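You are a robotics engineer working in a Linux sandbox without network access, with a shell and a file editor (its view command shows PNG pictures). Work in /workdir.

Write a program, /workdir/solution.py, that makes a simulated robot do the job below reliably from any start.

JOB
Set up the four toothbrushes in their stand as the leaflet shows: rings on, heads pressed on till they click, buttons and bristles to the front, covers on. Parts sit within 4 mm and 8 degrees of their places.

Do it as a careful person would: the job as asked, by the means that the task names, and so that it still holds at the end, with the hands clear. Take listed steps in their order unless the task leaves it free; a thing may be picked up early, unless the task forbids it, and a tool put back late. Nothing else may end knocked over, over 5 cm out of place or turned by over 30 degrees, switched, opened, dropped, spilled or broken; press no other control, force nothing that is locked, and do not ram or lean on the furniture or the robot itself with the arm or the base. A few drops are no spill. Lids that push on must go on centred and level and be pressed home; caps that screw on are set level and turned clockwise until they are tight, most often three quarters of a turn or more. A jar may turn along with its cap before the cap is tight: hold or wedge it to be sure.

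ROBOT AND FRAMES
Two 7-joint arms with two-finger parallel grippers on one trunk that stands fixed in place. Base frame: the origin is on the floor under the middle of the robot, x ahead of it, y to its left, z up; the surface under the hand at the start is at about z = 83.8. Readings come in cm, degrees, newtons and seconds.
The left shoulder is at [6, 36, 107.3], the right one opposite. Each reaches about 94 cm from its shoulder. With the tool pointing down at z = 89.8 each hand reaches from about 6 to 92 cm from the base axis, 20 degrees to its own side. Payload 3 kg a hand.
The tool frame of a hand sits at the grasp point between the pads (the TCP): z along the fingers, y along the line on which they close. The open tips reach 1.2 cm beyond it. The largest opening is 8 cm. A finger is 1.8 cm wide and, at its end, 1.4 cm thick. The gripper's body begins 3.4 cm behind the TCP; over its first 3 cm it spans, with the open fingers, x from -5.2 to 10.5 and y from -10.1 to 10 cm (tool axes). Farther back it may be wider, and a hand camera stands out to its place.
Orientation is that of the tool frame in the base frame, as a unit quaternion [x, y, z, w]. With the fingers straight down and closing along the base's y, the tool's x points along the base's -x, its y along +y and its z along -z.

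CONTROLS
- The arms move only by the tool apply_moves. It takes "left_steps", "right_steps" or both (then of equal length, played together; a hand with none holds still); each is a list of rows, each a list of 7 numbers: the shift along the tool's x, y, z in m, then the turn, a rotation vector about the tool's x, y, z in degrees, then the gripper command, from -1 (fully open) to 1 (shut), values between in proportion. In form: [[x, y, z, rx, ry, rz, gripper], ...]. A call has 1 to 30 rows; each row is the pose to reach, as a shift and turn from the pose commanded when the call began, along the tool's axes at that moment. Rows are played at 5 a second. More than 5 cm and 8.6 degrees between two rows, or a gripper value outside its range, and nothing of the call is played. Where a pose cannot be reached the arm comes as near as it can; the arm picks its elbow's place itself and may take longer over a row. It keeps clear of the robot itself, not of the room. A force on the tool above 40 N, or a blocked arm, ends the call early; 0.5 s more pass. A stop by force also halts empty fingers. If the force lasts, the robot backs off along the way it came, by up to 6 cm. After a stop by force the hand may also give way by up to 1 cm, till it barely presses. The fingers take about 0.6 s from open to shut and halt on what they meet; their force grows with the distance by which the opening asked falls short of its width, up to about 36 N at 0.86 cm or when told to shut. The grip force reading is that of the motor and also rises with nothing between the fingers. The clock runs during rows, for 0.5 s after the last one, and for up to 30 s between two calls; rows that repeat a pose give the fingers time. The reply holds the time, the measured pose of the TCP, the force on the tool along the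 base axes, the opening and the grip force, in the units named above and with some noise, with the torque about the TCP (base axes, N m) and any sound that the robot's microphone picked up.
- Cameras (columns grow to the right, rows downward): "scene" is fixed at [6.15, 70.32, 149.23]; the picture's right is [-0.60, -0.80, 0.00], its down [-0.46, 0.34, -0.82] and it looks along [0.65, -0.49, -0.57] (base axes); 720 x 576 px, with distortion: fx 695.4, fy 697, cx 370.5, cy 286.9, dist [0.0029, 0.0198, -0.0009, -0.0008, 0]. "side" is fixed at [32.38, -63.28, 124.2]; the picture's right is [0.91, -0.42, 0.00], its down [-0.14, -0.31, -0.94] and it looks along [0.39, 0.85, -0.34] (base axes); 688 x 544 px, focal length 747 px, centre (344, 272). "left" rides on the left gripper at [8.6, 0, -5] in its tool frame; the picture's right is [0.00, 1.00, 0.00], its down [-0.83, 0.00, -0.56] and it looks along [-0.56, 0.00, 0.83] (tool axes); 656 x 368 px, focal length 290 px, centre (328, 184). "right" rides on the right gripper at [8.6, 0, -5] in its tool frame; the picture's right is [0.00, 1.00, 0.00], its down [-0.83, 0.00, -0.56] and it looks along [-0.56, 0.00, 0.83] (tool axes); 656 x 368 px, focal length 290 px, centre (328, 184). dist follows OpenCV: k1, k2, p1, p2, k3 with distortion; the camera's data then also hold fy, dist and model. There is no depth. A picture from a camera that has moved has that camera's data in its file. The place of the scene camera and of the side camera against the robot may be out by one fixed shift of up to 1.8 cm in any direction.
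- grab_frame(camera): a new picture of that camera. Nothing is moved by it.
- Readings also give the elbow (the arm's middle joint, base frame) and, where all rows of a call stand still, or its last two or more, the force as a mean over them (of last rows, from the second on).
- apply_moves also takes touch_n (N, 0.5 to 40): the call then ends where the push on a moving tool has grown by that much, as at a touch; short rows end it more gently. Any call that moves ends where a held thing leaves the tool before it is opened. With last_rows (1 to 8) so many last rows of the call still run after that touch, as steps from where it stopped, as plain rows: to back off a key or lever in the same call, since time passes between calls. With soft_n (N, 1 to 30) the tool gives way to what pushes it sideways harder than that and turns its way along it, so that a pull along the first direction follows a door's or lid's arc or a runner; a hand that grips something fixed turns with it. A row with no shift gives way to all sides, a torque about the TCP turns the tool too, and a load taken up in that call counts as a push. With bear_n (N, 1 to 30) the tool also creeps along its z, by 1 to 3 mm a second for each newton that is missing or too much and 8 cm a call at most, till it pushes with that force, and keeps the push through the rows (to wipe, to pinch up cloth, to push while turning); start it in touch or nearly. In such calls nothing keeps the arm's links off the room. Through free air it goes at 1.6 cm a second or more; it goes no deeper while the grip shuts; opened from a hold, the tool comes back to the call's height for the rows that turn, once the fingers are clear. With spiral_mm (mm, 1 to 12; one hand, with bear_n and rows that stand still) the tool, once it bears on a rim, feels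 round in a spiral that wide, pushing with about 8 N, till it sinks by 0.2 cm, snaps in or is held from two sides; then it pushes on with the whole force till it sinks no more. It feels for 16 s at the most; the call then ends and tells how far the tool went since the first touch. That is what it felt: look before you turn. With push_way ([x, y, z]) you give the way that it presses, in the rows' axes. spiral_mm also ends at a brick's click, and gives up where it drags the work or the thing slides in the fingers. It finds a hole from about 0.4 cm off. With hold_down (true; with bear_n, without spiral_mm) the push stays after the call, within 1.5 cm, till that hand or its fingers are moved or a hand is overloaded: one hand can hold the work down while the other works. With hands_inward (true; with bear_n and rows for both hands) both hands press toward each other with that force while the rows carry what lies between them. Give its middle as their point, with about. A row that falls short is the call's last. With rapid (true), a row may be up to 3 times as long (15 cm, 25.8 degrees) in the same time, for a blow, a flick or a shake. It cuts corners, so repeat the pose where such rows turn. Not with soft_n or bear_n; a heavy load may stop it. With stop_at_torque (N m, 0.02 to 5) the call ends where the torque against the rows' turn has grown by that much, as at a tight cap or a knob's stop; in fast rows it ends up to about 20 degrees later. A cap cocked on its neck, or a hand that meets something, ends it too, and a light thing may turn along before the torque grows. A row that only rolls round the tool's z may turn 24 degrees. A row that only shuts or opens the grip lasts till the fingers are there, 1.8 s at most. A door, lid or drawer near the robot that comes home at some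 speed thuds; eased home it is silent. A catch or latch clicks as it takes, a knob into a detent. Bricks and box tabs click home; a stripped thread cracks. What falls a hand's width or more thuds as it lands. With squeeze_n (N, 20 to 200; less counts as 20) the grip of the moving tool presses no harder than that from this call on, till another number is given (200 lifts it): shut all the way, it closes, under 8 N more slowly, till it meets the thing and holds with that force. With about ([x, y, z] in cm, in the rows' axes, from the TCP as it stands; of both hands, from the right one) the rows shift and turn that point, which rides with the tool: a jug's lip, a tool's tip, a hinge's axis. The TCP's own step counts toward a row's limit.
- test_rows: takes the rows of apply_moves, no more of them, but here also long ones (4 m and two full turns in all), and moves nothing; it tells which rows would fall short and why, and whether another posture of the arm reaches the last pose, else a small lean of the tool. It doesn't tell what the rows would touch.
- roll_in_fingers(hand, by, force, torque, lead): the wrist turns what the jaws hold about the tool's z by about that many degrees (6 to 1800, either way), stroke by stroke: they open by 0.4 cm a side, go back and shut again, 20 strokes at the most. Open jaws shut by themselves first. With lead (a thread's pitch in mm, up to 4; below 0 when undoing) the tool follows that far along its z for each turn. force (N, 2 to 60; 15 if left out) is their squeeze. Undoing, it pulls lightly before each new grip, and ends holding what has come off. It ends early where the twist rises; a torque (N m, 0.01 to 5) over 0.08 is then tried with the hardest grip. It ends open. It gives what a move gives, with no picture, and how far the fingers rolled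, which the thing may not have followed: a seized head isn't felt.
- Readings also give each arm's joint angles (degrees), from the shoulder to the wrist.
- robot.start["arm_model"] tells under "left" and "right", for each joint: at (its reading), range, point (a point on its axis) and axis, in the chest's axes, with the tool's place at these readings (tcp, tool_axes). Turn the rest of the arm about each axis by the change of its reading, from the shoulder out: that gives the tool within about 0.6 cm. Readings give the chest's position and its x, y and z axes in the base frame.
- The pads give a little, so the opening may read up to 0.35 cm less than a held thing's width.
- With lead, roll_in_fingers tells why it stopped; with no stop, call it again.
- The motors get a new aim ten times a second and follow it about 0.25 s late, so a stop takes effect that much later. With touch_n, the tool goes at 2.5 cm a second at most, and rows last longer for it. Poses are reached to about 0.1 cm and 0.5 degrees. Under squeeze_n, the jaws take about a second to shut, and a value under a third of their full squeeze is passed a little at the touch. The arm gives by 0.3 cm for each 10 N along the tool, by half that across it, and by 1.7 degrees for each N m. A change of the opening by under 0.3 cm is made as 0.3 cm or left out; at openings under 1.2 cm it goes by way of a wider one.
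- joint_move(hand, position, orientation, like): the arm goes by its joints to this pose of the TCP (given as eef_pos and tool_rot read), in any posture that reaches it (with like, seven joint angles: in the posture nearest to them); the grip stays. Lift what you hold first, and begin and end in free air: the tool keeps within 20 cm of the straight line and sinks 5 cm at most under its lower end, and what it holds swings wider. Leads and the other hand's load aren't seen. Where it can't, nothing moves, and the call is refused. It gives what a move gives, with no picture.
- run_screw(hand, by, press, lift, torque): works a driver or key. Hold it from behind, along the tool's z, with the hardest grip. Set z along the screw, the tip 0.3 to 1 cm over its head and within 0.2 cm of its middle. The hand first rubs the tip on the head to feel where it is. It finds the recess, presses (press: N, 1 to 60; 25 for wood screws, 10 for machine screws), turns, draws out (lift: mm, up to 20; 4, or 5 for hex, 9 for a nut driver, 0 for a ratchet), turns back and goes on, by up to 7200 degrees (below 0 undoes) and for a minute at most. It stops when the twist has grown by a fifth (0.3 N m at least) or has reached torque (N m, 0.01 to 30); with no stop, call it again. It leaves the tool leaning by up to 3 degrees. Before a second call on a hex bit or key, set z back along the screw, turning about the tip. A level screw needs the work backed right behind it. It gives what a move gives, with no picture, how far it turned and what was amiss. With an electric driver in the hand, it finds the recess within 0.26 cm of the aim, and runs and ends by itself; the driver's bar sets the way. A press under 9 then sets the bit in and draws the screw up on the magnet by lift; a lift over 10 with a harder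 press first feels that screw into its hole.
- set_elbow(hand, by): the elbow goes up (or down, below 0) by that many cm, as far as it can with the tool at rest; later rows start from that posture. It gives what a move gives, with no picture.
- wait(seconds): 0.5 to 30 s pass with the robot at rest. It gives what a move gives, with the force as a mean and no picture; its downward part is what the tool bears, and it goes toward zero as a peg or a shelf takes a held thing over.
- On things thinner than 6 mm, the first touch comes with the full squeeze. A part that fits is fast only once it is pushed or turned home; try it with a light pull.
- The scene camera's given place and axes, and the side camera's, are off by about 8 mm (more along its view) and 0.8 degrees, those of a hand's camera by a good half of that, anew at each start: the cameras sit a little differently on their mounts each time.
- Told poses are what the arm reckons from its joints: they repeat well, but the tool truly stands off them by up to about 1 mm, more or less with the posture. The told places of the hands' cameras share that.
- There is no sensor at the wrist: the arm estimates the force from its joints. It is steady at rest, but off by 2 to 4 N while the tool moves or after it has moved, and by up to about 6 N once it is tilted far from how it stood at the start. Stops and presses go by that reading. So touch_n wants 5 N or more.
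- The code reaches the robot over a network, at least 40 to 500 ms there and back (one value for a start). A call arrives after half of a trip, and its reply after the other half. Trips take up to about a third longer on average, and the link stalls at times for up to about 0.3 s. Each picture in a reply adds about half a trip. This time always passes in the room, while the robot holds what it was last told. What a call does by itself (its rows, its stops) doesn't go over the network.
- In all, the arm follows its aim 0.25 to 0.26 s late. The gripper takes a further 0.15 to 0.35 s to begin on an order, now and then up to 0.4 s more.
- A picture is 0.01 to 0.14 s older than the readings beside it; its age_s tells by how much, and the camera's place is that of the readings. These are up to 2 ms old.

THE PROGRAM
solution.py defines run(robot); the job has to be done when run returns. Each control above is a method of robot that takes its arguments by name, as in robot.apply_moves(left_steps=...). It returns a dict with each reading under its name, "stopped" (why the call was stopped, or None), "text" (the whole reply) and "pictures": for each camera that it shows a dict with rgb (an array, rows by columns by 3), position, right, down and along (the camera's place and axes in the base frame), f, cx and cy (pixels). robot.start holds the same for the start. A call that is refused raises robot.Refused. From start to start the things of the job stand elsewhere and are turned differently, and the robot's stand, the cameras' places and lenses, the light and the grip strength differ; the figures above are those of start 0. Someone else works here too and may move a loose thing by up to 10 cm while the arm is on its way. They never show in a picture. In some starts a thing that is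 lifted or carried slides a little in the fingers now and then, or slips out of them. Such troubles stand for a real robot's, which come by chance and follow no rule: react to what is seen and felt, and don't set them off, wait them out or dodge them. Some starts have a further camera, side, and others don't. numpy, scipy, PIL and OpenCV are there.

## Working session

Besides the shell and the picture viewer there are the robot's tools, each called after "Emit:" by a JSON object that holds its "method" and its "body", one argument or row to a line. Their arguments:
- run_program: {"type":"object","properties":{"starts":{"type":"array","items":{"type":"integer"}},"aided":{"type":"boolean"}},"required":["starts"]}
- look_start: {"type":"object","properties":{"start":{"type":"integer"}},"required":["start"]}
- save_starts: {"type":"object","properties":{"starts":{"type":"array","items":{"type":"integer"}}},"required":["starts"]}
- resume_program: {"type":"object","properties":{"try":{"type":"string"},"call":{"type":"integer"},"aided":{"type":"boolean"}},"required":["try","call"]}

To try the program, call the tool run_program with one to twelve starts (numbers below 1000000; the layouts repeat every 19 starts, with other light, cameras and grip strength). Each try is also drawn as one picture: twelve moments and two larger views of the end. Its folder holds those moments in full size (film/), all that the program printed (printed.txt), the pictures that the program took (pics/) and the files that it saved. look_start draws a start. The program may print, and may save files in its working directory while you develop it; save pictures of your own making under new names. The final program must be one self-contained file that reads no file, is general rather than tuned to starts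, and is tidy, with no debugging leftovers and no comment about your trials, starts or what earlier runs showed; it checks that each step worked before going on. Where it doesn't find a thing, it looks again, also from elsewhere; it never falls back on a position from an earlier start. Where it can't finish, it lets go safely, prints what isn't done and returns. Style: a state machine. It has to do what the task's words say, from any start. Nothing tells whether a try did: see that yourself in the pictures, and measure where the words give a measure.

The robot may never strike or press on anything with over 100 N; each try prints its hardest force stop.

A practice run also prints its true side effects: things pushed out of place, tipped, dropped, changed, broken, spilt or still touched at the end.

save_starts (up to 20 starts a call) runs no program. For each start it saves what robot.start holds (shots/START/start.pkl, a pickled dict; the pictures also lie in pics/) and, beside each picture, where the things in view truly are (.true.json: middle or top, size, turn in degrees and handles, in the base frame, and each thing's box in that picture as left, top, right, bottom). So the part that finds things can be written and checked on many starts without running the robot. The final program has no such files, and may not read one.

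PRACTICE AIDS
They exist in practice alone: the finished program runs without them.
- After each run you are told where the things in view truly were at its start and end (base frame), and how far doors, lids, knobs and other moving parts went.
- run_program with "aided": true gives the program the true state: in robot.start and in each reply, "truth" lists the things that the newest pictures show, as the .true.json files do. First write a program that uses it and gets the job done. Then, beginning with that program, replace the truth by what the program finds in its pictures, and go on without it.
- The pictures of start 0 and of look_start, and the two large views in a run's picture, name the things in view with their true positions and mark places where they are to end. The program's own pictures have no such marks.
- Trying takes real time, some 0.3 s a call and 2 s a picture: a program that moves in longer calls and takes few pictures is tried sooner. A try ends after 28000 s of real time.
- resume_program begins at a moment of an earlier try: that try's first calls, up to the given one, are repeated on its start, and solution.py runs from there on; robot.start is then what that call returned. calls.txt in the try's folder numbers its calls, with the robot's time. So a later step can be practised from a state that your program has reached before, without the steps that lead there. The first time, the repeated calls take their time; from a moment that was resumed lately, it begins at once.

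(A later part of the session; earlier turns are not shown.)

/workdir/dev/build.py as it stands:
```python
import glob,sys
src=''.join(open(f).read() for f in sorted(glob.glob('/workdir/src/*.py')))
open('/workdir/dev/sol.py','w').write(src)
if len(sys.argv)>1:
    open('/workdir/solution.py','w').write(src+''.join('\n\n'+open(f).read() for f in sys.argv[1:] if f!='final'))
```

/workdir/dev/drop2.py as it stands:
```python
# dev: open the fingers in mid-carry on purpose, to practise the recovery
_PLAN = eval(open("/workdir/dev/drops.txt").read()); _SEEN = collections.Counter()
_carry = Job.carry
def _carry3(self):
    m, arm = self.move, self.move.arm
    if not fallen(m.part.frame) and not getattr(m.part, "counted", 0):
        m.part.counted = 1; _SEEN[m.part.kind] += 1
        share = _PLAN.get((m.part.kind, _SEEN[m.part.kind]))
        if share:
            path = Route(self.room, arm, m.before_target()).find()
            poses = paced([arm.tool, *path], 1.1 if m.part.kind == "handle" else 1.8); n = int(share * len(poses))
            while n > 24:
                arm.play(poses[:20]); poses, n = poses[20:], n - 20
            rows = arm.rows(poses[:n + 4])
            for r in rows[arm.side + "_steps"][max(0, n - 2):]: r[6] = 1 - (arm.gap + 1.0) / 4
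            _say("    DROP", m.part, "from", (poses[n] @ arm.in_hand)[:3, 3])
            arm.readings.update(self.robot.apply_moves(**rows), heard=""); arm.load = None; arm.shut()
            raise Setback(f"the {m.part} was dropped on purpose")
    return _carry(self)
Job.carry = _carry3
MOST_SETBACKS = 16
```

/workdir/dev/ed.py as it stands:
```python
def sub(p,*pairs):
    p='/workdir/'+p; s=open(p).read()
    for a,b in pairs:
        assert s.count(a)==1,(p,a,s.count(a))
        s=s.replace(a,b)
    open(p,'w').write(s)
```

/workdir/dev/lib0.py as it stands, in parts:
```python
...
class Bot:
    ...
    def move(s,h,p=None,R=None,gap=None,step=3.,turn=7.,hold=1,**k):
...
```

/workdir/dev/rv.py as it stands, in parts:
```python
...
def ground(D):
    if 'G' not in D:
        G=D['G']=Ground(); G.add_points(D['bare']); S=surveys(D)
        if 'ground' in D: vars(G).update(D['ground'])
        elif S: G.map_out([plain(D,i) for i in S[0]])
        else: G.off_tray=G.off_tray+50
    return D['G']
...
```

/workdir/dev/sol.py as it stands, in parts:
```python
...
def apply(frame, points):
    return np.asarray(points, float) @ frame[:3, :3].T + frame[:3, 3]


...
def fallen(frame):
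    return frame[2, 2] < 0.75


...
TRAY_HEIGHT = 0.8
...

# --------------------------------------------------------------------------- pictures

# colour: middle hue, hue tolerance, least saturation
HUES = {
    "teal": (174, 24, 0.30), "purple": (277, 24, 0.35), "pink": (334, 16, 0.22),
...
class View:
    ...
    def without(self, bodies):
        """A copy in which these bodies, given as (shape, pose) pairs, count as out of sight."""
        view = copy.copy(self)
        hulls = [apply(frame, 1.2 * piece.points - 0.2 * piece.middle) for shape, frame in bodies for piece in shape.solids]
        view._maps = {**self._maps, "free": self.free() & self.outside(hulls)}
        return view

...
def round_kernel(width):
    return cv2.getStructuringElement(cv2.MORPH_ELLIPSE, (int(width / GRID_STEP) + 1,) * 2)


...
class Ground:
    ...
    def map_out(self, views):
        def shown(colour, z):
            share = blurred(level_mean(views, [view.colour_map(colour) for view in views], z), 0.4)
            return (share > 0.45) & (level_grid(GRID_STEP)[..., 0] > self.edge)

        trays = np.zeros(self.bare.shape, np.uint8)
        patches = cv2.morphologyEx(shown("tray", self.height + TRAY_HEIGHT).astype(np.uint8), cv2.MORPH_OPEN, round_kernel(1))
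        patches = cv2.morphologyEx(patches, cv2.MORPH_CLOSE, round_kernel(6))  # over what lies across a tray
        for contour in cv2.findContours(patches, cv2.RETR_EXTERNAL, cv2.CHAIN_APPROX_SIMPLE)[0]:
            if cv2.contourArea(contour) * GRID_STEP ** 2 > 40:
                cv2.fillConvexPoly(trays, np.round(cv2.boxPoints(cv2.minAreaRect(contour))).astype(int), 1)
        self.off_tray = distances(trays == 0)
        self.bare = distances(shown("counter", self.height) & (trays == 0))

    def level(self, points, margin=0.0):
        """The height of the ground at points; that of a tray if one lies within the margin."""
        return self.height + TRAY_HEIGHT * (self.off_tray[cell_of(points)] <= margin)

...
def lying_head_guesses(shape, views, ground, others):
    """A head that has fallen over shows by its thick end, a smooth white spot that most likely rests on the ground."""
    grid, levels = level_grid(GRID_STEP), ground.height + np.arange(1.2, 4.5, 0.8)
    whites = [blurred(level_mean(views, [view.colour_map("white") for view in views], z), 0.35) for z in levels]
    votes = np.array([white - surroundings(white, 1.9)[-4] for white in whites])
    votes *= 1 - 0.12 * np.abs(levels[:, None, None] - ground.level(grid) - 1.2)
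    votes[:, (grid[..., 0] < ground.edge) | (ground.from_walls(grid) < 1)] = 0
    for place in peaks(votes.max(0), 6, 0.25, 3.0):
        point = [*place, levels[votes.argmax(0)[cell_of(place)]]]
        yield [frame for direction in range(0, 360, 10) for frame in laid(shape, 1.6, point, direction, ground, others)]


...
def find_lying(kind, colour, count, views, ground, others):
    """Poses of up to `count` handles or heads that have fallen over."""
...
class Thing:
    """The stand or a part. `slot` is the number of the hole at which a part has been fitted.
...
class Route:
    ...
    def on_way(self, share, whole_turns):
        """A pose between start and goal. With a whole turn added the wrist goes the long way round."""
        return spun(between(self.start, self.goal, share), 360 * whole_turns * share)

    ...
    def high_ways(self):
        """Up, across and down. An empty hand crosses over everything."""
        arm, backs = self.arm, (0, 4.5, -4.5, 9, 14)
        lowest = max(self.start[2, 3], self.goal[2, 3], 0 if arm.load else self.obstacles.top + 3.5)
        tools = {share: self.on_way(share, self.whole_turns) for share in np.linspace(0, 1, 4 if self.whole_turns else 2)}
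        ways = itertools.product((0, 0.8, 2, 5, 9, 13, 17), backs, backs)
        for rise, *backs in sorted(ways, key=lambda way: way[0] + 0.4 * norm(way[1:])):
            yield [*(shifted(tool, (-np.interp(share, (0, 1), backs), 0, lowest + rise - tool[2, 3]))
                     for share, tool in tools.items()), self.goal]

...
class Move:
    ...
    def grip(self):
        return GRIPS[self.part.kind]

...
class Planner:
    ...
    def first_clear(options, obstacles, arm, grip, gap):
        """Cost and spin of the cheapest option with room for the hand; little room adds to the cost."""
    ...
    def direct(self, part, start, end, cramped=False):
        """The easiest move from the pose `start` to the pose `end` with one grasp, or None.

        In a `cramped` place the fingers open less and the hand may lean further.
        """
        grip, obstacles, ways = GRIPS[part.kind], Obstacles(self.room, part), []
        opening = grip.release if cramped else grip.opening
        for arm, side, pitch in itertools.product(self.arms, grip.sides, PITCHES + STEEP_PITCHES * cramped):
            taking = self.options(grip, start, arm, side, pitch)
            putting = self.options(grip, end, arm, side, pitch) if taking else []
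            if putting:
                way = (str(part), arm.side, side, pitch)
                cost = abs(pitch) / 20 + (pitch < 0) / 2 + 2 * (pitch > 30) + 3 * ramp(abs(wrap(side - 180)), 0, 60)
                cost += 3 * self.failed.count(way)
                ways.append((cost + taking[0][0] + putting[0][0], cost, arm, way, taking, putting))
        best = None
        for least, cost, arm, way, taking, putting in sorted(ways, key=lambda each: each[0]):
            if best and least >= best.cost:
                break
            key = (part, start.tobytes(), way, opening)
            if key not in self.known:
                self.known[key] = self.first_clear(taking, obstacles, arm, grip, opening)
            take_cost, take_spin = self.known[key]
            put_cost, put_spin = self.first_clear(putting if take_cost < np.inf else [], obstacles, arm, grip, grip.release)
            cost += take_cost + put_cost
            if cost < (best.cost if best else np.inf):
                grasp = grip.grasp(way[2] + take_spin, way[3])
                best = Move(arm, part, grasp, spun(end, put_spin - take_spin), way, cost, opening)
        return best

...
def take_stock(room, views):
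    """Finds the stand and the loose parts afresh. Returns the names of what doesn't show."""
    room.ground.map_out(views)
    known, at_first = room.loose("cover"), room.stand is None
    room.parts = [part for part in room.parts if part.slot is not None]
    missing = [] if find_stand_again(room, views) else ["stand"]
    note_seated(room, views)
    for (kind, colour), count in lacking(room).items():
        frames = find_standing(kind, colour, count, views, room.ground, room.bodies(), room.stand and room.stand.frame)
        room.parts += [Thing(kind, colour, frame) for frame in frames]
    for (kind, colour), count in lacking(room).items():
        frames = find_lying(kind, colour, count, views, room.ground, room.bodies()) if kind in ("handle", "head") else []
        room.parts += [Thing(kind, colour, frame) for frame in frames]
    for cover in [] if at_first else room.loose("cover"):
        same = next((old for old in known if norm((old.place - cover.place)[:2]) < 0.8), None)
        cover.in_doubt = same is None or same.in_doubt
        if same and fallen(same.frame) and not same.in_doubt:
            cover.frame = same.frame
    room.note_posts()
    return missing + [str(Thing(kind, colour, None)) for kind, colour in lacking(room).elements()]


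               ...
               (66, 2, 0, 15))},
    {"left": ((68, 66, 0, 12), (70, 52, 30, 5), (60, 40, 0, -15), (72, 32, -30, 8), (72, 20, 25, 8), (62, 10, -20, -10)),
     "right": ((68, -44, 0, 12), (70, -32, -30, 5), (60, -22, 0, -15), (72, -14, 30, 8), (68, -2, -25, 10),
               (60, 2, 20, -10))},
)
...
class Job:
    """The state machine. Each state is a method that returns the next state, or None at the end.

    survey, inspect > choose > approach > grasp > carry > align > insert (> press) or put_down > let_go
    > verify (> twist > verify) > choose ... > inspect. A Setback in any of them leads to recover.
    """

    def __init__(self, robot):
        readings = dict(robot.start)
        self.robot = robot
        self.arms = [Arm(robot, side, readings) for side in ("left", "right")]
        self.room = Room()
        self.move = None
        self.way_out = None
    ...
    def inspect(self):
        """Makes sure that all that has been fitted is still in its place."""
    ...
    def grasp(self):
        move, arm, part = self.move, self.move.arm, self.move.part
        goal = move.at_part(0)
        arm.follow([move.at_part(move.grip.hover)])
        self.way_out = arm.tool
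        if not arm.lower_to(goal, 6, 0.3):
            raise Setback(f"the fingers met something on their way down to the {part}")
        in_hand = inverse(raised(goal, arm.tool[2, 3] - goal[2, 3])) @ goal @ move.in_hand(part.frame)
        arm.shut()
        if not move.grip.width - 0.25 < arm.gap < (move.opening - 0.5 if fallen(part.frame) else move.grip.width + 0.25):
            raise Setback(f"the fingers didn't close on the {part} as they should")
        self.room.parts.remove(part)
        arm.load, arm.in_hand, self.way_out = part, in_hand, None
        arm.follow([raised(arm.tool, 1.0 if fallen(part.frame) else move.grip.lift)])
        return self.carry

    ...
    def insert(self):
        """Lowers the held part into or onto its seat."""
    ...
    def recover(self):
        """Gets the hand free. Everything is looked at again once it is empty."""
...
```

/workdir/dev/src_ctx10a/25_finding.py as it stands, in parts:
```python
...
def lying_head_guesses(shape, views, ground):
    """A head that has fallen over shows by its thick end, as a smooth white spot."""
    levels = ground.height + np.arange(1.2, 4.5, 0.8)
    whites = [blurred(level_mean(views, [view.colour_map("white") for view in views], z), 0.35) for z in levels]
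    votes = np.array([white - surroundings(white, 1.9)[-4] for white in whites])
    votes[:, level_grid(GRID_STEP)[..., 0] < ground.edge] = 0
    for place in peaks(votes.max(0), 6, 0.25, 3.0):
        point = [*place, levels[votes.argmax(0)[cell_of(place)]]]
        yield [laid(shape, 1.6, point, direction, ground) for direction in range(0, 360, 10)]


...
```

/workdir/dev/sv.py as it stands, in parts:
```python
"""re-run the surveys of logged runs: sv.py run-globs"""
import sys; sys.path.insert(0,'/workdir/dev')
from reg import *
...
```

View /tmp/v.png

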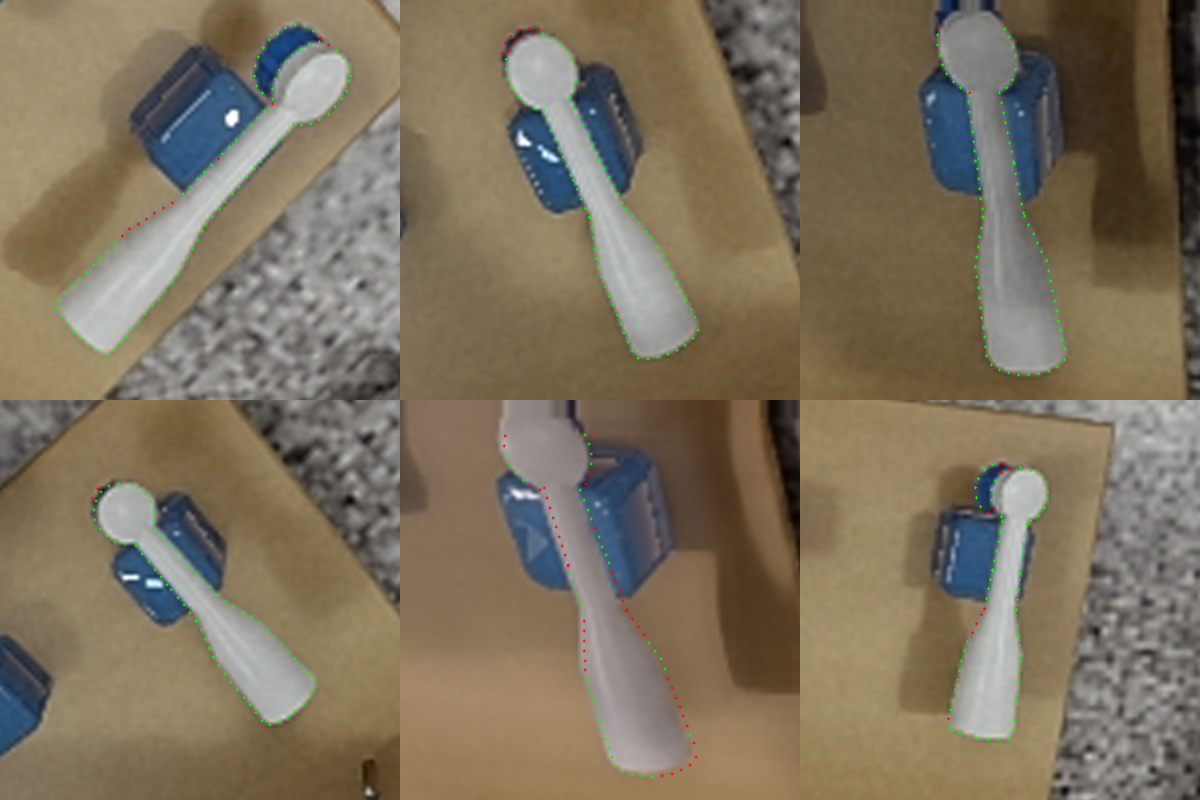

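```bash
cd /workdir && export OMP_NUM_THREADS=1 && cat > /tmp/e3.py <<'E'
import sys; sys.path.insert(0,'/workdir/dev')
from ed import sub
sub('src/25_finding.py',
('''    """A head that has fallen over shows by its thick end, a smooth white spot that most likely rests on the ground."""''','''    """A head that has fallen over shows by its thick end, as a smooth white spot."""'''),
('''    votes *= 1 - 0.12 * np.abs(levels[:, None, None] - ground.level(grid) - 1.2)
''',''))
E
python3 /tmp/e3.py; python3 dev/build.py; awk 'length>120{print FILENAME": "FNR": "length}' src/*.py; grep -n " $" src/*.py; python3 -m pyflakes dev/sol.py 2>&1 | head; python3 - <<'E'
import re,ast,collections
s=open('/workdir/dev/sol.py').read(); t=ast.parse(s)
names=collections.Counter(re.findall(r'[A-Za-z_][A-Za-z_0-9]*',s))
for n in ast.walk(t):
    if isinstance(n,(ast.FunctionDef,ast.ClassDef)) and names[n.name]<2: print('unused',n.name)
    if isinstance(n,ast.Name) and isinstance(n.ctx,ast.Store) and names[n.id]<2: print('unused var',n.id,n.lineno)
    if isinstance(n,ast.Attribute) and isinstance(n.ctx,ast.Store) and names[n.attr]<2: print('unused attr',n.attr)
    if isinstance(n,ast.alias) and names[n.asname or n.name]<2: print('unused import',n.name)
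E
(NS=1 python3 dev/sv.py 027 > /tmp/a.txt 2>&1 &  NS=1 python3 dev/sv.py 028 030 > /tmp/b.txt 2>&1; wait); cut -c1-200 /tmp/a.txt /tmp/b.txt
```

```text
src/20_vision.py: 125: 124
src/25_finding.py: 149: 126
src/40_room.py: 224: 122
src/40_room.py: 432: 124
src/45_stock.py: 63: 121
src/50_job.py: 12: 121
src/50_job.py: 234: 121
python3.13: No module named pyflakes
unused __str__
027_start19 0 12 cpu19 missing [] head?[ 75.1 -18.8  84.6]180
027_start20 0 12 cpu18 missing [] head?[ 77.9 -31.5  84.6]177
027_start21 0 12 cpu29 missing [] head?[ 80.7 -22.3  84.6]167
027_start22 0 12 cpu19 missing [] head?[ 72.7 -28.3  84.6]174
027_start23 0 12 cpu20 missing [] head?[ 78.5 -31.   84.6]177
027_start24 0 12 cpu25 missing [] head?[ 77.5 -10.   84.6]173
027_start25 0 12 cpu26 missing [] head?[ 81.1 -30.5  84.6]176
027_start26 0 12 cpu31 missing [] head?[ 72.2 -33.4  84.6]-177
028_start27 0 12 cpu18 missing [] head?[ 78.7 -22.3  84.6]-177
028_start28 0 12 cpu18 missing [] head?[ 80.4 -32.3  84.6]-176
028_start29 0 12 cpu19 missing [] head?[ 76.6 -24.9  84.6]177
028_start30 0 12 cpu18 missing [] head?[ 76.9 -12.7  84.6]168
028_start31 0 12 cpu19 missing [] head?[ 78.5 -17.   84.6]177
028_start32 0 12 cpu20 missing [] head?[ 77.2 -25.4  84.6]169
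028_start37 0 12 cpu19 missing [] head?[ 84.8 -30.5  84.6]-179
```

```bash
cd /workdir && export OMP_NUM_THREADS=1 && cat > /tmp/e4.py <<'E'
import sys; sys.path.insert(0,'/workdir/dev')
from ed import sub
sub('src/20_vision.py',
('''        hulls = [apply(frame, 1.2 * piece.points - 0.2 * piece.middle) for shape, frame in bodies for piece in shape.solids]
''','''        hulls = [apply(frame, 1.2 * piece.points - 0.2 * piece.middle)
                 for shape, frame in bodies for piece in shape.solids]
'''),
('''
# --------------------------------------------------------------------------- pictures
''','''

# --------------------------------------------------------------------------- pictures
'''))
sub('src/25_finding.py',
('''        trays = np.zeros(self.bare.shape, np.uint8)
        patches = cv2.morphologyEx(shown("tray", self.height + TRAY_HEIGHT).astype(np.uint8), cv2.MORPH_OPEN, round_kernel(1))
''','''        trays, patches = np.zeros(self.bare.shape, np.uint8), shown("tray", self.height + TRAY_HEIGHT)
        patches = cv2.morphologyEx(patches.astype(np.uint8), cv2.MORPH_OPEN, round_kernel(1))
'''))
sub('src/40_room.py',
('''        tools = {share: self.on_way(share, self.whole_turns) for share in np.linspace(0, 1, 4 if self.whole_turns else 2)}
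''','''        shares = np.linspace(0, 1, 4 if self.whole_turns else 2)
        tools = {share: self.on_way(share, self.whole_turns) for share in shares}
'''),
('''            put_cost, put_spin = self.first_clear(putting if take_cost < np.inf else [], obstacles, arm, grip, grip.release)
''','''            if take_cost == np.inf:
                continue
            put_cost, put_spin = self.first_clear(putting, obstacles, arm, grip, grip.release)
'''))
sub('src/45_stock.py',
('''        frames = find_lying(kind, colour, count, views, room.ground, room.bodies()) if kind in ("handle", "head") else []
        room.parts += [Thing(kind, colour, frame) for frame in frames]
''','''        if kind in ("handle", "head"):
            frames = find_lying(kind, colour, count, views, room.ground, room.bodies())
            room.parts += [Thing(kind, colour, frame) for frame in frames]
'''))
sub('src/50_job.py',
('''    {"left": ((68, 66, 0, 12), (70, 52, 30, 5), (60, 40, 0, -15), (72, 32, -30, 8), (72, 20, 25, 8), (62, 10, -20, -10)),
''','''    {"left": ((68, 66, 0, 12), (70, 52, 30, 5), (60, 40, 0, -15), (72, 32, -30, 8), (72, 20, 25, 8),
              (62, 10, -20, -10)),
'''),
('''        if not move.grip.width - 0.25 < arm.gap < (move.opening - 0.5 if fallen(part.frame) else move.grip.width + 0.25):
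''','''        widest = move.opening - 0.5 if fallen(part.frame) else move.grip.width + 0.25
        if not move.grip.width - 0.25 < arm.gap < widest:
'''),
('''    survey, inspect > choose > approach > grasp > carry > align > insert (> press) or put_down > let_go
    > verify (> twist > verify) > choose ... > inspect. A Setback in any of them leads to recover.
''','''    One part:    choose > approach > grasp > carry > align > insert (> press) > let_go > verify (> twist) > choose
    A relay:     choose > approach > grasp > carry > align > put_down > let_go > choose
    Looking:     choose > survey, examine or inspect > choose; the job ends only after an inspection
    A Setback:   any state > recover > choose, or with a part in the hand > regain > carry or leave_load
'''))
E
python3 /tmp/e4.py; python3 dev/build.py; awk 'length>120{print FILENAME": "FNR": "length}' src/*.py; python3 - <<'E'
import re
s=open('/workdir/dev/sol.py').read()
for m in re.finditer(r'(\n+)(# -----.*|def |class |@)',s):
    n=len(m.group(1)); ln=s[:m.end()].count('\n')+1; prev=s[:m.start()].split('\n')[-1]
    if n!=3 and not prev.startswith(('@','# ')): print(ln,n,m.group(2)[-30:])
E
cat dev/pr.sh; cat dev/stat.py | head -30
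```

```text
#!/bin/bash
grep -v "text: *$" /workdir/runs/$1/printed.txt | grep -v "^ *\[\]$" | sed 's/stop stopped in row \([0-9]*\) (\(left\|right\) hand): \(.\{25\}\).*/STOP \1 \3/; s/ M \[[^]]*\]//; s/stop None//; s/toothbrush //; s/white brush //; s/blue brush //' | cut -c1-190
"""statistics over hook logs: stat.py run-globs"""
import sys,re,glob,collections,numpy as np,pickle
S=collections.defaultdict(list)
for g in sys.argv[1:]:
  for f in sorted(glob.glob(f'/workdir/runs/{g}/dev.txt')):
    name=f.split('/')[-2]; cur=None; n=0
    for l in open(f):
        if l.startswith('== call'): cur=next(k for k in ('handle','ring','head','cover') if k in l); n=0; head=l
        m=re.search(r'sight_(held|fitted) #(\d+) (?:\w+ )?(handle|ring|head|cover|stand) s ([\d.]+)/\d+(?: own ([\d.]+))?',l)
        if m: S[m[1],m[3]].append((float(m[4]),name,m[2]))
        if "'touch_n'" in l:
            n+=1
            if n>2+(cur=='head'): print('extra touch',name,head[:60].strip(),l[10:150].strip())
for k,v in S.items():
    v.sort(); print(k,len(v),'median',v[len(v)//2][0],'worst',v[:4])
```

```bash
cd /workdir && export OMP_NUM_THREADS=1 && sed -i 's/1 - (arm.gap + 1.0) \/ 4/1 - (arm.gap + (2.6 if m.part.kind == "head" else 1.0)) \/ 4/' dev/drop2.py && python3 dev/build.py && python3 dev/t5.py 027_start19 028_start28 | cut -c1-420 && python3 dev/build.py dev/hook.py && cp -r src dev/src_ctx10b
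```

```text
027_start19 edge 56 cpu 49 30 ha1l 0/0 c1 n62 z0.5/1.3/4.4 | ha0l 0/0 c2 n34 z0.5/2.7/4.4 | ha2l 0/0 c1 n42 z0.5/2.7/4.4 | ha3l 0/0 c1 n65 z0.5/1.2/4.4 | ri1l 0/0 c1 n23 z1.9/11.4/17.0 | ri0l 0/0 c1 n35 z0.8/4.4/17.0 | ri2l 0/0 c1 n44 z0.9/2.4/16.7 | ri3l 0/0 c1 n38 z0.9/8.1/16.8 | he1l -22/10 c5 n39 z0.5/7.5/16.6 | he0l -22/30 c5 n73 z0.6/6.5/16.6 | he2l 22/10 c3 n28 z1.0/9.9/16.6 | he3r 22/25 c3 n42 z0.5/3.3/16.6 |
028_start28 edge 60 cpu 41 25 ha3l -90/25 c5 n58 z1.4/2.9/4.4 | ha2l -90/10 c4 n32 z0.5/2.9/4.4 | ha1l -45/0 c3 n62 z0.5/2.2/4.4 | ha0l -45/0 c3 n46 z0.5/2.7/4.4 | ri3l 0/20 c3 n34 z0.9/9.6/17.3 | ri2l 0/10 c2 n45 z0.9/2.9/16.7 | ri1l 0/0 c2 n23 z1.9/12.2/17.0 | ri0l 0/0 c1 n39 z0.8/5.2/17.0 | he3r -22/35 c8 n27 z0.5/9.9/16.6 | he2r -22/30 c5 n37 z0.5/2.9/16.6 | he1r -22/25 c3 n32 z0.5/3.6/16.6 | he0r -22/10 c3 n47 z
```

Emit:
{"method": "run_program", "body": {
  "starts": [2,7,21,37,103,40,45,56],
  "aided": true
}}

```text
start 2: the program crashed; ended at 906 s after 390 calls; force stops 1, the hardest at 40 N; side effects: none; picture: runs/032_start2/film.png
truly, at the start (base frame, cm): toothbrush stand middle [81.7, 15.9, 85.6], turned -80.0 degrees; teal toothbrush handle middle [85.4, 40.9, 92.0], turned -90.0 degrees; yellow marker ring middle [76.4, 47.6, 85.0], turned -90.0 degrees; blue brush cover middle [72.7, -2.1, 85.8], turned -93.0 degrees; black toothbrush handle middle [85.4, 54.1, 92.0], turned -90.0 degrees; red marker ring middle [74.8, 33.0, 85.0], turned -53.0 degrees; blue brush cover middle [72.4, -8.7, 85.8], turned -93.0 degrees; pink toothbrush handle middle [85.3, 34.3, 92.0], turned -90.0 degrees; green marker ring middle [76.4, 54.2, 85.0], turned -90.0 degrees; blue brush cover middle [72.0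, -15.3, 85.8], turned -93.0 degrees; purple toothbrush handle middle [85.4, 47.5, 92.0], turned -90.0 degrees; orange marker ring middle [76.4, 41.0, 85.0], turned -90.0 degrees; blue brush cover middle [71.7, -21.9, 85.8], turned -93.0 degrees; white brush head middle [81.6, -2.6, 88.2], turned -93.0 degrees; white brush head middle [81.3, -9.2, 88.2], turned -53.0 degrees; white brush head middle [81.0, -15.7, 88.2], turned -123.0 degrees
truly, at the end (base frame, cm): toothbrush stand middle [81.7, 15.9, 85.6], turned -80.0 degrees; teal toothbrush handle middle [80.5, 23.4, 92.1], turned -81.0 degrees; yellow marker ring middle [80.4, 23.4, 97.1], turned -106.0 degrees; blue brush cover middle [72.7, -2.1, 85.8], turned -93.0 degrees; black toothbrush handle middle [81.4, 18.4, 92.1], turned -80.0 degrees; red marker ring middle [81.4, 18.4, 97.1], turned -89.0 degrees; blue brush cover middle [72.3, -8.7, 85.8], turned -93.0 degrees; pink toothbrush handle middle [82.3, 13.5, 92.1], turned -83.0 degrees; green marker ring middle [82.3, 13.4, 97.1], turned -133.0 degrees; blue brush cover middle [72.0, -15.3, 85.8], turned -93.0 degrees; purple toothbrush handle middle [83.0, 8.5, 92.1], turned -80.0 degrees; orange marker ring middle [83.0, 8.5, 97.1], turned -93.0 degrees; blue brush cover middle [71.1, 8.3, 85.0], turned -149.0 degrees; white brush head middle [81.3, 18.4, 101.1], turned -80.0 degrees; white brush head middle [83.0, 8.5, 101.1], turned -117.0 degrees; white brush head middle [82.2, 13.4, 101.1], turned -80.0 degrees
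Setback: the right arm didn't get through: it fell short.
Setback: the cover didn't go down to its seat.
Setback: the cover didn't go down to its seat.
Setback: the cover didn't go down to its seat.
Traceback (most recent call last):
  File "solution.py", line 2514, in run
    _run(_Robot(robot))
    ~~~~^^^^^^^^^^^^^^^
  File "solution.py", line 2404, in run
    Job(robot).run()
    ~~~~~~~~~~~~~~^^
  File "solution.py", line 2028, in run
    state = state()
  File "solution.py", line 2506, in g
    return f(self)
  File "solution.py", line 2494, in _survey2
    return _survey(self)
  File "solution.py", line 2131, in survey
    missing = take_stock(room, views)
  File "solution.py", line 2448, in g
    r = f(*a, **k); _say(f"    {name} #{len(_LOG)-1}", show(r, *a)); return r
                                                       ~~~~^^^^^^^
  File "solution.py", line 2457, in <lambda>
    _wrap("take_stock", lambda r, room, *a: f"missing {r} " + " ".join(f"{t.kind[:2]}{t.frame[:3,3].round(1)}{yaw_of(footing(t.kind, t.frame))%360:.0f}{'F' * int(fallen(t.frame))}{'?' * t.in_doubt}" for t in room.things() if t.slot is None and (fallen(t.frame) or t.in_doubt or len(_LOG) < 30 or t.kind == room.open_steps()[0][0]))
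                                                              ~~~~~~~~^^^^^^^^^^^^^^^^^^^^^^^^^^^^^^^^^^^^^^^^^^^^^^^^^^^^^^^^^^^^^^^^^^^^^^^^^^^^^^^^^^^^^^^^^^^^^^^^^^^^^^^^^^^^^^^^^^^^^^^^^^^^^^^^^^^^^^^^^^^^^^^^^^^^^^^^^^^^^^^^^^^^^^^^^^^^^^^^^^^^^^^^^^^^^^^^^^^^^^^^^^^^^^^^^^^^^^^^^^^^^^^^^^^^^^^^^^^^^^^^^^^^^^^^^^^^^^^^^^^^^
  File "solution.py", line 2457, in <genexpr>
    _wrap("take_stock", lambda r, room, *a: f"missing {r} " + " ".join(f"{t.kind[:2]}{t.frame[:3,3].round(1)}{yaw_of(footing(t.kind, t.frame))%360:.0f}{'F' * int(fallen(t.frame))}{'?' * t.in_doubt}" for t in room.things() if t.slot is None and (fallen(t.frame) or t.in_doubt or len(_LOG) < 30 or t.kind == room.open_steps()[0][0]))
                                                                                                                                                                                    ~~~~^~~~~~~~~~~~
TypeError: can't multiply sequence by non-int of type 'numpy.bool'

start 7: the program ran to its end; ended at 815 s after 327 calls; force stops 0; side effects: none; picture: runs/032_start7/film.png
truly, at the start (base frame, cm): toothbrush stand middle [74.7, 5.2, 85.6], turned -87.0 degrees; teal toothbrush handle middle [71.9, 30.4, 92.0], turned -85.0 degrees; yellow marker ring middle [62.3, 36.2, 85.0], turned -85.0 degrees; blue brush cover middle [63.0, -13.7, 85.8], turned -90.0 degrees; black toothbrush handle middle [70.6, 43.6, 92.0], turned -85.0 degrees; red marker ring middle [63.5, 23.0, 85.0], turned -85.0 degrees; blue brush cover middle [61.4, -18.5, 85.8], turned 78.0 degrees; pink toothbrush handle middle [72.5, 23.9, 92.0], turned -85.0 degrees; green marker ring middle [61.7, 42.7, 85.0], turned -85.0 degrees; blue brush cover middle [63.1, -26.9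, 85.8], turned -90.0 degrees; purple toothbrush handle middle [71.2, 37.0, 92.0], turned -85.0 degrees; orange marker ring middle [62.9, 29.6, 85.0], turned -85.0 degrees; blue brush cover middle [63.1, -33.5, 85.8], turned -90.0 degrees; white brush head middle [72.0, -13.7, 88.2], turned -90.0 degrees; white brush head middle [72.0, -20.4, 88.2], turned -50.0 degrees; white brush head middle [72.0, -26.9, 88.2], turned -120.0 degrees
truly, at the end (base frame, cm): toothbrush stand middle [74.7, 5.2, 85.6], turned -87.0 degrees; teal toothbrush handle middle [74.3, 12.7, 92.1], turned -86.0 degrees; yellow marker ring middle [74.3, 12.6, 97.1], turned -106.0 degrees; blue brush cover middle [73.9, 12.6, 103.8], turned -87.0 degrees; black toothbrush handle middle [74.5, 7.7, 92.1], turned -86.0 degrees; red marker ring middle [74.5, 7.7, 97.1], turned -102.0 degrees; blue brush cover middle [74.1, 7.7, 103.8], turned -178.0 degrees; pink toothbrush handle middle [74.9, 2.7, 92.1], turned -87.0 degrees; green marker ring middle [74.9, 2.8, 97.1], turned -117.0 degrees; blue brush cover middle [74.7, 2.8, 103.8], turned -177.0 degrees; purple toothbrush handle middle [75.2, -2.2, 92.1], turned -87.0 degrees; orange marker ring middle [75.1, -2.2, 97.1], turned -137.0 degrees; blue brush cover middle [74.8, -2.2, 103.8], turned -88.0 degrees; white brush head middle [74.8, 2.7, 101.1], turned -86.0 degrees; white brush head middle [74.2, 12.7, 101.1], turned -87.0 degrees; white brush head middle [75.1, -2.2, 101.1], turned -88.0 degrees
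Setback: the purple handle slid in the fingers.
All four brushes are set up.

start 21: the program ran to its end; ended at 1249 s after 460 calls; force stops 0; side effects: tb ring on the floor; picture: runs/032_start21/film.png
truly, at the start (base frame, cm): toothbrush stand middle [81.7, 15.9, 85.6], turned -80.0 degrees; teal toothbrush handle middle [85.4, 40.9, 92.0], turned -90.0 degrees; yellow marker ring middle [76.4, 47.6, 85.0], turned -90.0 degrees; blue brush cover middle [72.7, -2.1, 85.8], turned -93.0 degrees; black toothbrush handle middle [85.4, 54.1, 92.0], turned -90.0 degrees; red marker ring middle [74.8, 33.0, 85.0], turned -53.0 degrees; blue brush cover middle [72.4, -8.7, 85.8], turned -93.0 degrees; pink toothbrush handle middle [85.3, 34.3, 92.0], turned -90.0 degrees; green marker ring middle [76.4, 54.2, 85.0], turned -90.0 degrees; blue brush cover middle [72.0, -15.3, 85.8], turned -93.0 degrees; purple toothbrush handle middle [85.4, 47.5, 92.0], turned -90.0 degrees; orange marker ring middle [76.4, 41.0, 85.0], turned -90.0 degrees; blue brush cover middle [71.7, -21.9, 85.8], turned -93.0 degrees; white brush head middle [81.6, -2.6, 88.2], turned -93.0 degrees; white brush head middle [81.3, -9.2, 88.2], turned -53.0 degrees; white brush head middle [81.0, -15.7, 88.2], turned -123.0 degrees
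truly, at the end (base frame, cm): 
Setback: the yellow ring slipped out of the fingers.
Not found so far: yellow ring
Setback: no ring that is still needed was found within reach.
Not found so far: yellow ring
Setback: no ring that is still needed was found within reach.
Not found so far: yellow ring
Not done: the ring of brush 1 from the left isn't fitted.
Not done: the head of brush 1 from the left isn't fitted.
Not done: the cover of brush 1 from the left isn't fitted.

start 37: the program ran to its end; ended at 1384 s after 513 calls; force stops 0; side effects: none; picture: runs/032_start37/film.png
truly, at the start (base frame, cm): toothbrush stand middle [83.3, 6.0, 85.6], turned -82.0 degrees; teal toothbrush handle middle [82.2, 30.9, 92.0], turned -93.0 degrees; yellow marker ring middle [73.6, 37.9, 85.0], turned -93.0 degrees; blue brush cover middle [75.5, -10.8, 85.8], turned -89.0 degrees; black toothbrush handle middle [82.9, 44.0, 92.0], turned -93.0 degrees; red marker ring middle [72.8, 24.8, 85.0], turned -93.0 degrees; blue brush cover middle [75.6, -17.4, 85.8], turned -89.0 degrees; pink toothbrush handle middle [81.8, 24.3, 92.0], turned -93.0 degrees; green marker ring middle [73.9, 44.5, 85.0], turned -93.0 degrees; blue brush cover middle [75.7, -24.0, 85.8], turned -89.0 degrees; purple toothbrush handle middle [82.6, 37.4, 92.0], turned -93.0 degrees; orange marker ring middle [73.2, 31.4, 85.0], turned -93.0 degrees; blue brush cover middle [74.0, -29.0, 85.8], turned -6.0 degrees; white brush head middle [84.4, -10.7, 88.2], turned -89.0 degrees; white brush head middle [84.5, -17.4, 88.2], turned -49.0 degrees; white brush head middle [84.6, -23.9, 88.2], turned -119.0 degrees
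truly, at the end (base frame, cm): toothbrush stand middle [83.3, 6.0, 85.6], turned -82.0 degrees; teal toothbrush handle middle [82.3, 13.5, 92.1], turned -83.0 degrees; yellow marker ring middle [82.3, 13.5, 97.1], turned -123.0 degrees; blue brush cover middle [81.9, 13.4, 103.8], turned -81.0 degrees; black toothbrush handle middle [82.9, 8.4, 92.1], turned -82.0 degrees; red marker ring middle [82.9, 8.4, 97.1], turned -111.0 degrees; blue brush cover middle [82.4, 8.3, 103.8], turned -82.0 degrees; pink toothbrush handle middle [83.6, 3.5, 92.1], turned -81.0 degrees; green marker ring middle [83.5, 3.5, 97.1], turned -96.0 degrees; blue brush cover middle [83.2, 3.5, 103.8], turned -173.0 degrees; purple toothbrush handle middle [84.3, -1.5, 92.1], turned -82.0 degrees; orange marker ring middle [84.3, -1.5, 97.1], turned -85.0 degrees; blue brush cover middle [84.0, -1.5, 103.8], turned -82.0 degrees; white brush head middle [83.5, 3.5, 101.1], turned -83.0 degrees; white brush head middle [82.2, 13.4, 101.1], turned -82.0 degrees; white brush head middle [84.2, -1.5, 101.1], turned -83.0 degrees
Setback: the head slipped out of the fingers.
Setback: the fingers met something on their way down to the head.
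Setback: the fingers met something on their way down to the head.
Setback: there is no clear way for the right hand.
All four brushes are set up.

start 103: the program ran to its end; ended at 754 s after 291 calls; force stops 0; side effects: none; picture: runs/032_start103/film.png
truly, at the start (base frame, cm): toothbrush stand middle [73.4, 16.2, 85.6], turned -69.0 degrees; teal toothbrush handle middle [77.0, 39.7, 92.0], turned -95.0 degrees; yellow marker ring middle [68.7, 47.1, 85.0], turned -95.0 degrees; blue brush cover middle [68.3, -3.1, 85.8], turned -86.0 degrees; black toothbrush handle middle [78.2, 52.8, 92.0], turned -95.0 degrees; red marker ring middle [67.4, 34.0, 85.0], turned -95.0 degrees; blue brush cover middle [68.7, -9.7, 85.8], turned -86.0 degrees; pink toothbrush handle middle [76.4, 33.1, 92.0], turned -95.0 degrees; green marker ring middle [69.3, 53.7, 85.0], turned -95.0 degrees; blue brush cover middle [69.2, -16.3, 85.8], turned -86.0 degrees; purple toothbrush handle middle [77.6, 46.2, 92.0], turned -95.0 degrees; orange marker ring middle [68.0, 40.5, 85.0], turned -95.0 degrees; blue brush cover middle [69.7, -22.9, 85.8], turned -86.0 degrees; white brush head middle [77.2, -2.5, 88.2], turned -86.0 degrees; white brush head middle [77.7, -9.1, 88.2], turned -46.0 degrees; white brush head middle [78.1, -15.6, 88.2], turned -116.0 degrees
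truly, at the end (base frame, cm): toothbrush stand middle [73.4, 16.2, 85.6], turned -69.0 degrees; teal toothbrush handle middle [70.8, 23.3, 92.1], turned -70.0 degrees; yellow marker ring middle [70.8, 23.3, 97.1], turned -117.0 degrees; blue brush cover middle [70.5, 23.2, 103.8], turned -70.0 degrees; black toothbrush handle middle [72.6, 18.6, 92.1], turned -69.0 degrees; red marker ring middle [72.7, 18.6, 97.1], turned -85.0 degrees; blue brush cover middle [72.3, 18.5, 103.8], turned -70.0 degrees; pink toothbrush handle middle [74.2, 13.9, 92.1], turned -69.0 degrees; green marker ring middle [74.2, 13.9, 97.1], turned -132.0 degrees; blue brush cover middle [74.0, 13.9, 103.8], turned -69.0 degrees; purple toothbrush handle middle [76.1, 9.3, 92.1], turned -69.0 degrees; orange marker ring middle [76.1, 9.3, 97.1], turned -118.0 degrees; blue brush cover middle [75.8, 9.2, 103.8], turned -160.0 degrees; white brush head middle [70.8, 23.3, 101.1], turned -70.0 degrees; white brush head middle [72.5, 18.6, 101.1], turned -70.0 degrees; white brush head middle [76.0, 9.2, 101.1], turned -69.0 degrees
All four brushes are set up.

start 40: the program ran to its end; ended at 906 s after 358 calls; force stops 0; side effects: none; picture: runs/032_start40/film.png
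truly, at the start (base frame, cm): toothbrush stand middle [81.7, 15.9, 85.6], turned -80.0 degrees; teal toothbrush handle middle [85.4, 40.9, 92.0], turned -90.0 degrees; yellow marker ring middle [76.4, 47.6, 85.0], turned -90.0 degrees; blue brush cover middle [72.7, -2.1, 85.8], turned -93.0 degrees; black toothbrush handle middle [85.4, 54.1, 92.0], turned -90.0 degrees; red marker ring middle [74.8, 33.0, 85.0], turned -53.0 degrees; blue brush cover middle [72.4, -8.7, 85.8], turned -93.0 degrees; pink toothbrush handle middle [85.3, 34.3, 92.0], turned -90.0 degrees; green marker ring middle [76.4, 54.2, 85.0], turned -90.0 degrees; blue brush cover middle [72.0, -15.3, 85.8], turned -93.0 degrees; purple toothbrush handle middle [85.4, 47.5, 92.0], turned -90.0 degrees; orange marker ring middle [76.4, 41.0, 85.0], turned -90.0 degrees; blue brush cover middle [71.7, -21.9, 85.8], turned -93.0 degrees; white brush head middle [81.6, -2.6, 88.2], turned -93.0 degrees; white brush head middle [81.3, -9.2, 88.2], turned -53.0 degrees; white brush head middle [81.0, -15.7, 88.2], turned -123.0 degrees
truly, at the end (base frame, cm): toothbrush stand middle [81.7, 15.9, 85.6], turned -80.0 degrees; teal toothbrush handle middle [80.5, 23.4, 92.1], turned -80.0 degrees; yellow marker ring middle [80.5, 23.4, 97.1], turned -109.0 degrees; blue brush cover middle [80.2, 23.3, 103.8], turned -79.0 degrees; black toothbrush handle middle [81.3, 18.4, 92.1], turned -80.0 degrees; red marker ring middle [81.3, 18.4, 97.1], turned -87.0 degrees; blue brush cover middle [81.0, 18.3, 103.8], turned -79.0 degrees; pink toothbrush handle middle [82.2, 13.4, 92.1], turned -80.0 degrees; green marker ring middle [82.3, 13.4, 97.1], turned -127.0 degrees; blue brush cover middle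 [81.9, 13.4, 103.8], turned -81.0 degrees; purple toothbrush handle middle [83.1, 8.5, 92.1], turned -79.0 degrees; orange marker ring middle [83.1, 8.5, 97.1], turned -144.0 degrees; blue brush cover middle [82.7, 8.5, 103.8], turned -81.0 degrees; white brush head middle [83.0, 8.5, 101.1], turned -81.0 degrees; white brush head middle [82.1, 13.4, 101.1], turned -82.0 degrees; white brush head middle [81.2, 18.4, 101.1], turned -79.0 degrees
Setback: the black handle slid in the fingers.
All four brushes are set up.

start 45: the program ran to its end; ended at 988 s after 385 calls; force stops 0; side effects: none; picture: runs/032_start45/film.png
truly, at the start (base frame, cm): toothbrush stand middle [74.7, 5.2, 85.6], turned -87.0 degrees; teal toothbrush handle middle [71.9, 30.4, 92.0], turned -85.0 degrees; yellow marker ring middle [62.3, 36.2, 85.0], turned -85.0 degrees; blue brush cover middle [63.0, -13.7, 85.8], turned -90.0 degrees; black toothbrush handle middle [70.6, 43.6, 92.0], turned -85.0 degrees; red marker ring middle [63.5, 23.0, 85.0], turned -85.0 degrees; blue brush cover middle [61.4, -18.5, 85.8], turned 78.0 degrees; pink toothbrush handle middle [72.5, 23.9, 92.0], turned -85.0 degrees; green marker ring middle [61.7, 42.7, 85.0], turned -85.0 degrees; blue brush cover middle [63.1, -26.9, 85.8], turned -90.0 degrees; purple toothbrush handle middle [71.2, 37.0, 92.0], turned -85.0 degrees; orange marker ring middle [62.9, 29.6, 85.0], turned -85.0 degrees; blue brush cover middle [63.1, -33.5, 85.8], turned -90.0 degrees; white brush head middle [72.0, -13.7, 88.2], turned -90.0 degrees; white brush head middle [72.0, -20.4, 88.2], turned -50.0 degrees; white brush head middle [72.0, -26.9, 88.2], turned -120.0 degrees
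truly, at the end (base frame, cm): toothbrush stand middle [74.7, 5.2, 85.6], turned -87.0 degrees; teal toothbrush handle middle [74.3, 12.8, 92.1], turned -86.0 degrees; yellow marker ring middle [74.3, 12.8, 97.1], turned -90.0 degrees; blue brush cover middle [74.2, 7.7, 103.8], turned -90.0 degrees; black toothbrush handle middle [74.6, 7.8, 92.1], turned -87.0 degrees; red marker ring middle [74.6, 7.8, 97.1], turned -94.0 degrees; blue brush cover middle [74.5, 2.8, 103.8], turned 3.0 degrees; pink toothbrush handle middle [74.9, 2.8, 92.1], turned -87.0 degrees; green marker ring middle [74.9, 2.7, 97.1], turned -116.0 degrees; blue brush cover middle [74.0, 12.8, 103.8], turned -177.0 degrees; purple toothbrush handle middle [75.1, -2.4, 92.1], turned -87.0 degrees; orange marker ring middle [75.1, -2.3, 97.1], turned -140.0 degrees; blue brush cover middle [74.8, -2.3, 103.8], turned -87.0 degrees; white brush head middle [74.8, 2.8, 101.1], turned -86.0 degrees; white brush head middle [74.2, 12.7, 101.1], turned -88.0 degrees; white brush head middle [75.0, -2.4, 101.1], turned -87.0 degrees
Setback: the cover slipped out of the fingers.
Setback: the cover is no longer where it was.
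All four brushes are set up.

start 56: the program ran to its end; ended at 812 s after 326 calls; force stops 0; side effects: none; picture: runs/032_start56/film.png
truly, at the start (base frame, cm): toothbrush stand middle [83.3, 6.0, 85.6], turned -82.0 degrees; teal toothbrush handle middle [82.2, 30.9, 92.0], turned -93.0 degrees; yellow marker ring middle [73.6, 37.9, 85.0], turned -93.0 degrees; blue brush cover middle [75.5, -10.8, 85.8], turned -89.0 degrees; black toothbrush handle middle [82.9, 44.0, 92.0], turned -93.0 degrees; red marker ring middle [72.8, 24.8, 85.0], turned -93.0 degrees; blue brush cover middle [75.6, -17.4, 85.8], turned -89.0 degrees; pink toothbrush handle middle [81.8, 24.3, 92.0], turned -93.0 degrees; green marker ring middle [73.9, 44.5, 85.0], turned -93.0 degrees; blue brush cover middle [75.7, -24.0, 85.8], turned -89.0 degrees; purple toothbrush handle middle [82.6, 37.4, 92.0], turned -93.0 degrees; orange marker ring middle [73.2, 31.4, 85.0], turned -93.0 degrees; blue brush cover middle [74.0, -29.0, 85.8], turned -6.0 degrees; white brush head middle [84.4, -10.7, 88.2], turned -89.0 degrees; white brush head middle [84.5, -17.4, 88.2], turned -49.0 degrees; white brush head middle [84.6, -23.9, 88.2], turned -119.0 degrees
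truly, at the end (base frame, cm): toothbrush stand middle [83.3, 6.0, 85.6], turned -82.0 degrees; teal toothbrush handle middle [82.3, 13.4, 92.1], turned -82.0 degrees; yellow marker ring middle [82.3, 13.4, 97.1], turned -120.0 degrees; blue brush cover middle [82.0, 13.3, 103.8], turned -81.0 degrees; black toothbrush handle middle [83.0, 8.5, 92.1], turned -82.0 degrees; red marker ring middle [83.1, 8.5, 97.1], turned -103.0 degrees; blue brush cover middle [82.6, 8.5, 103.8], turned -83.0 degrees; pink toothbrush handle middle [83.7, 3.5, 92.1], turned -81.0 degrees; green marker ring middle [83.7, 3.6, 97.1], turned -93.0 degrees; blue brush cover middle [83.4, 3.5, 103.8], turned -172.0 degrees; purple toothbrush handle middle [84.3, -1.4, 92.1], turned -82.0 degrees; orange marker ring middle [84.3, -1.4, 97.1], turned -146.0 degrees; blue brush cover middle [84.0, -1.4, 103.8], turned -83.0 degrees; white brush head middle [83.6, 3.5, 101.1], turned -83.0 degrees; white brush head middle [82.9, 8.4, 101.1], turned -84.0 degrees; white brush head middle [82.2, 13.4, 101.1], turned -80.0 degrees
All four brushes are set up.
```

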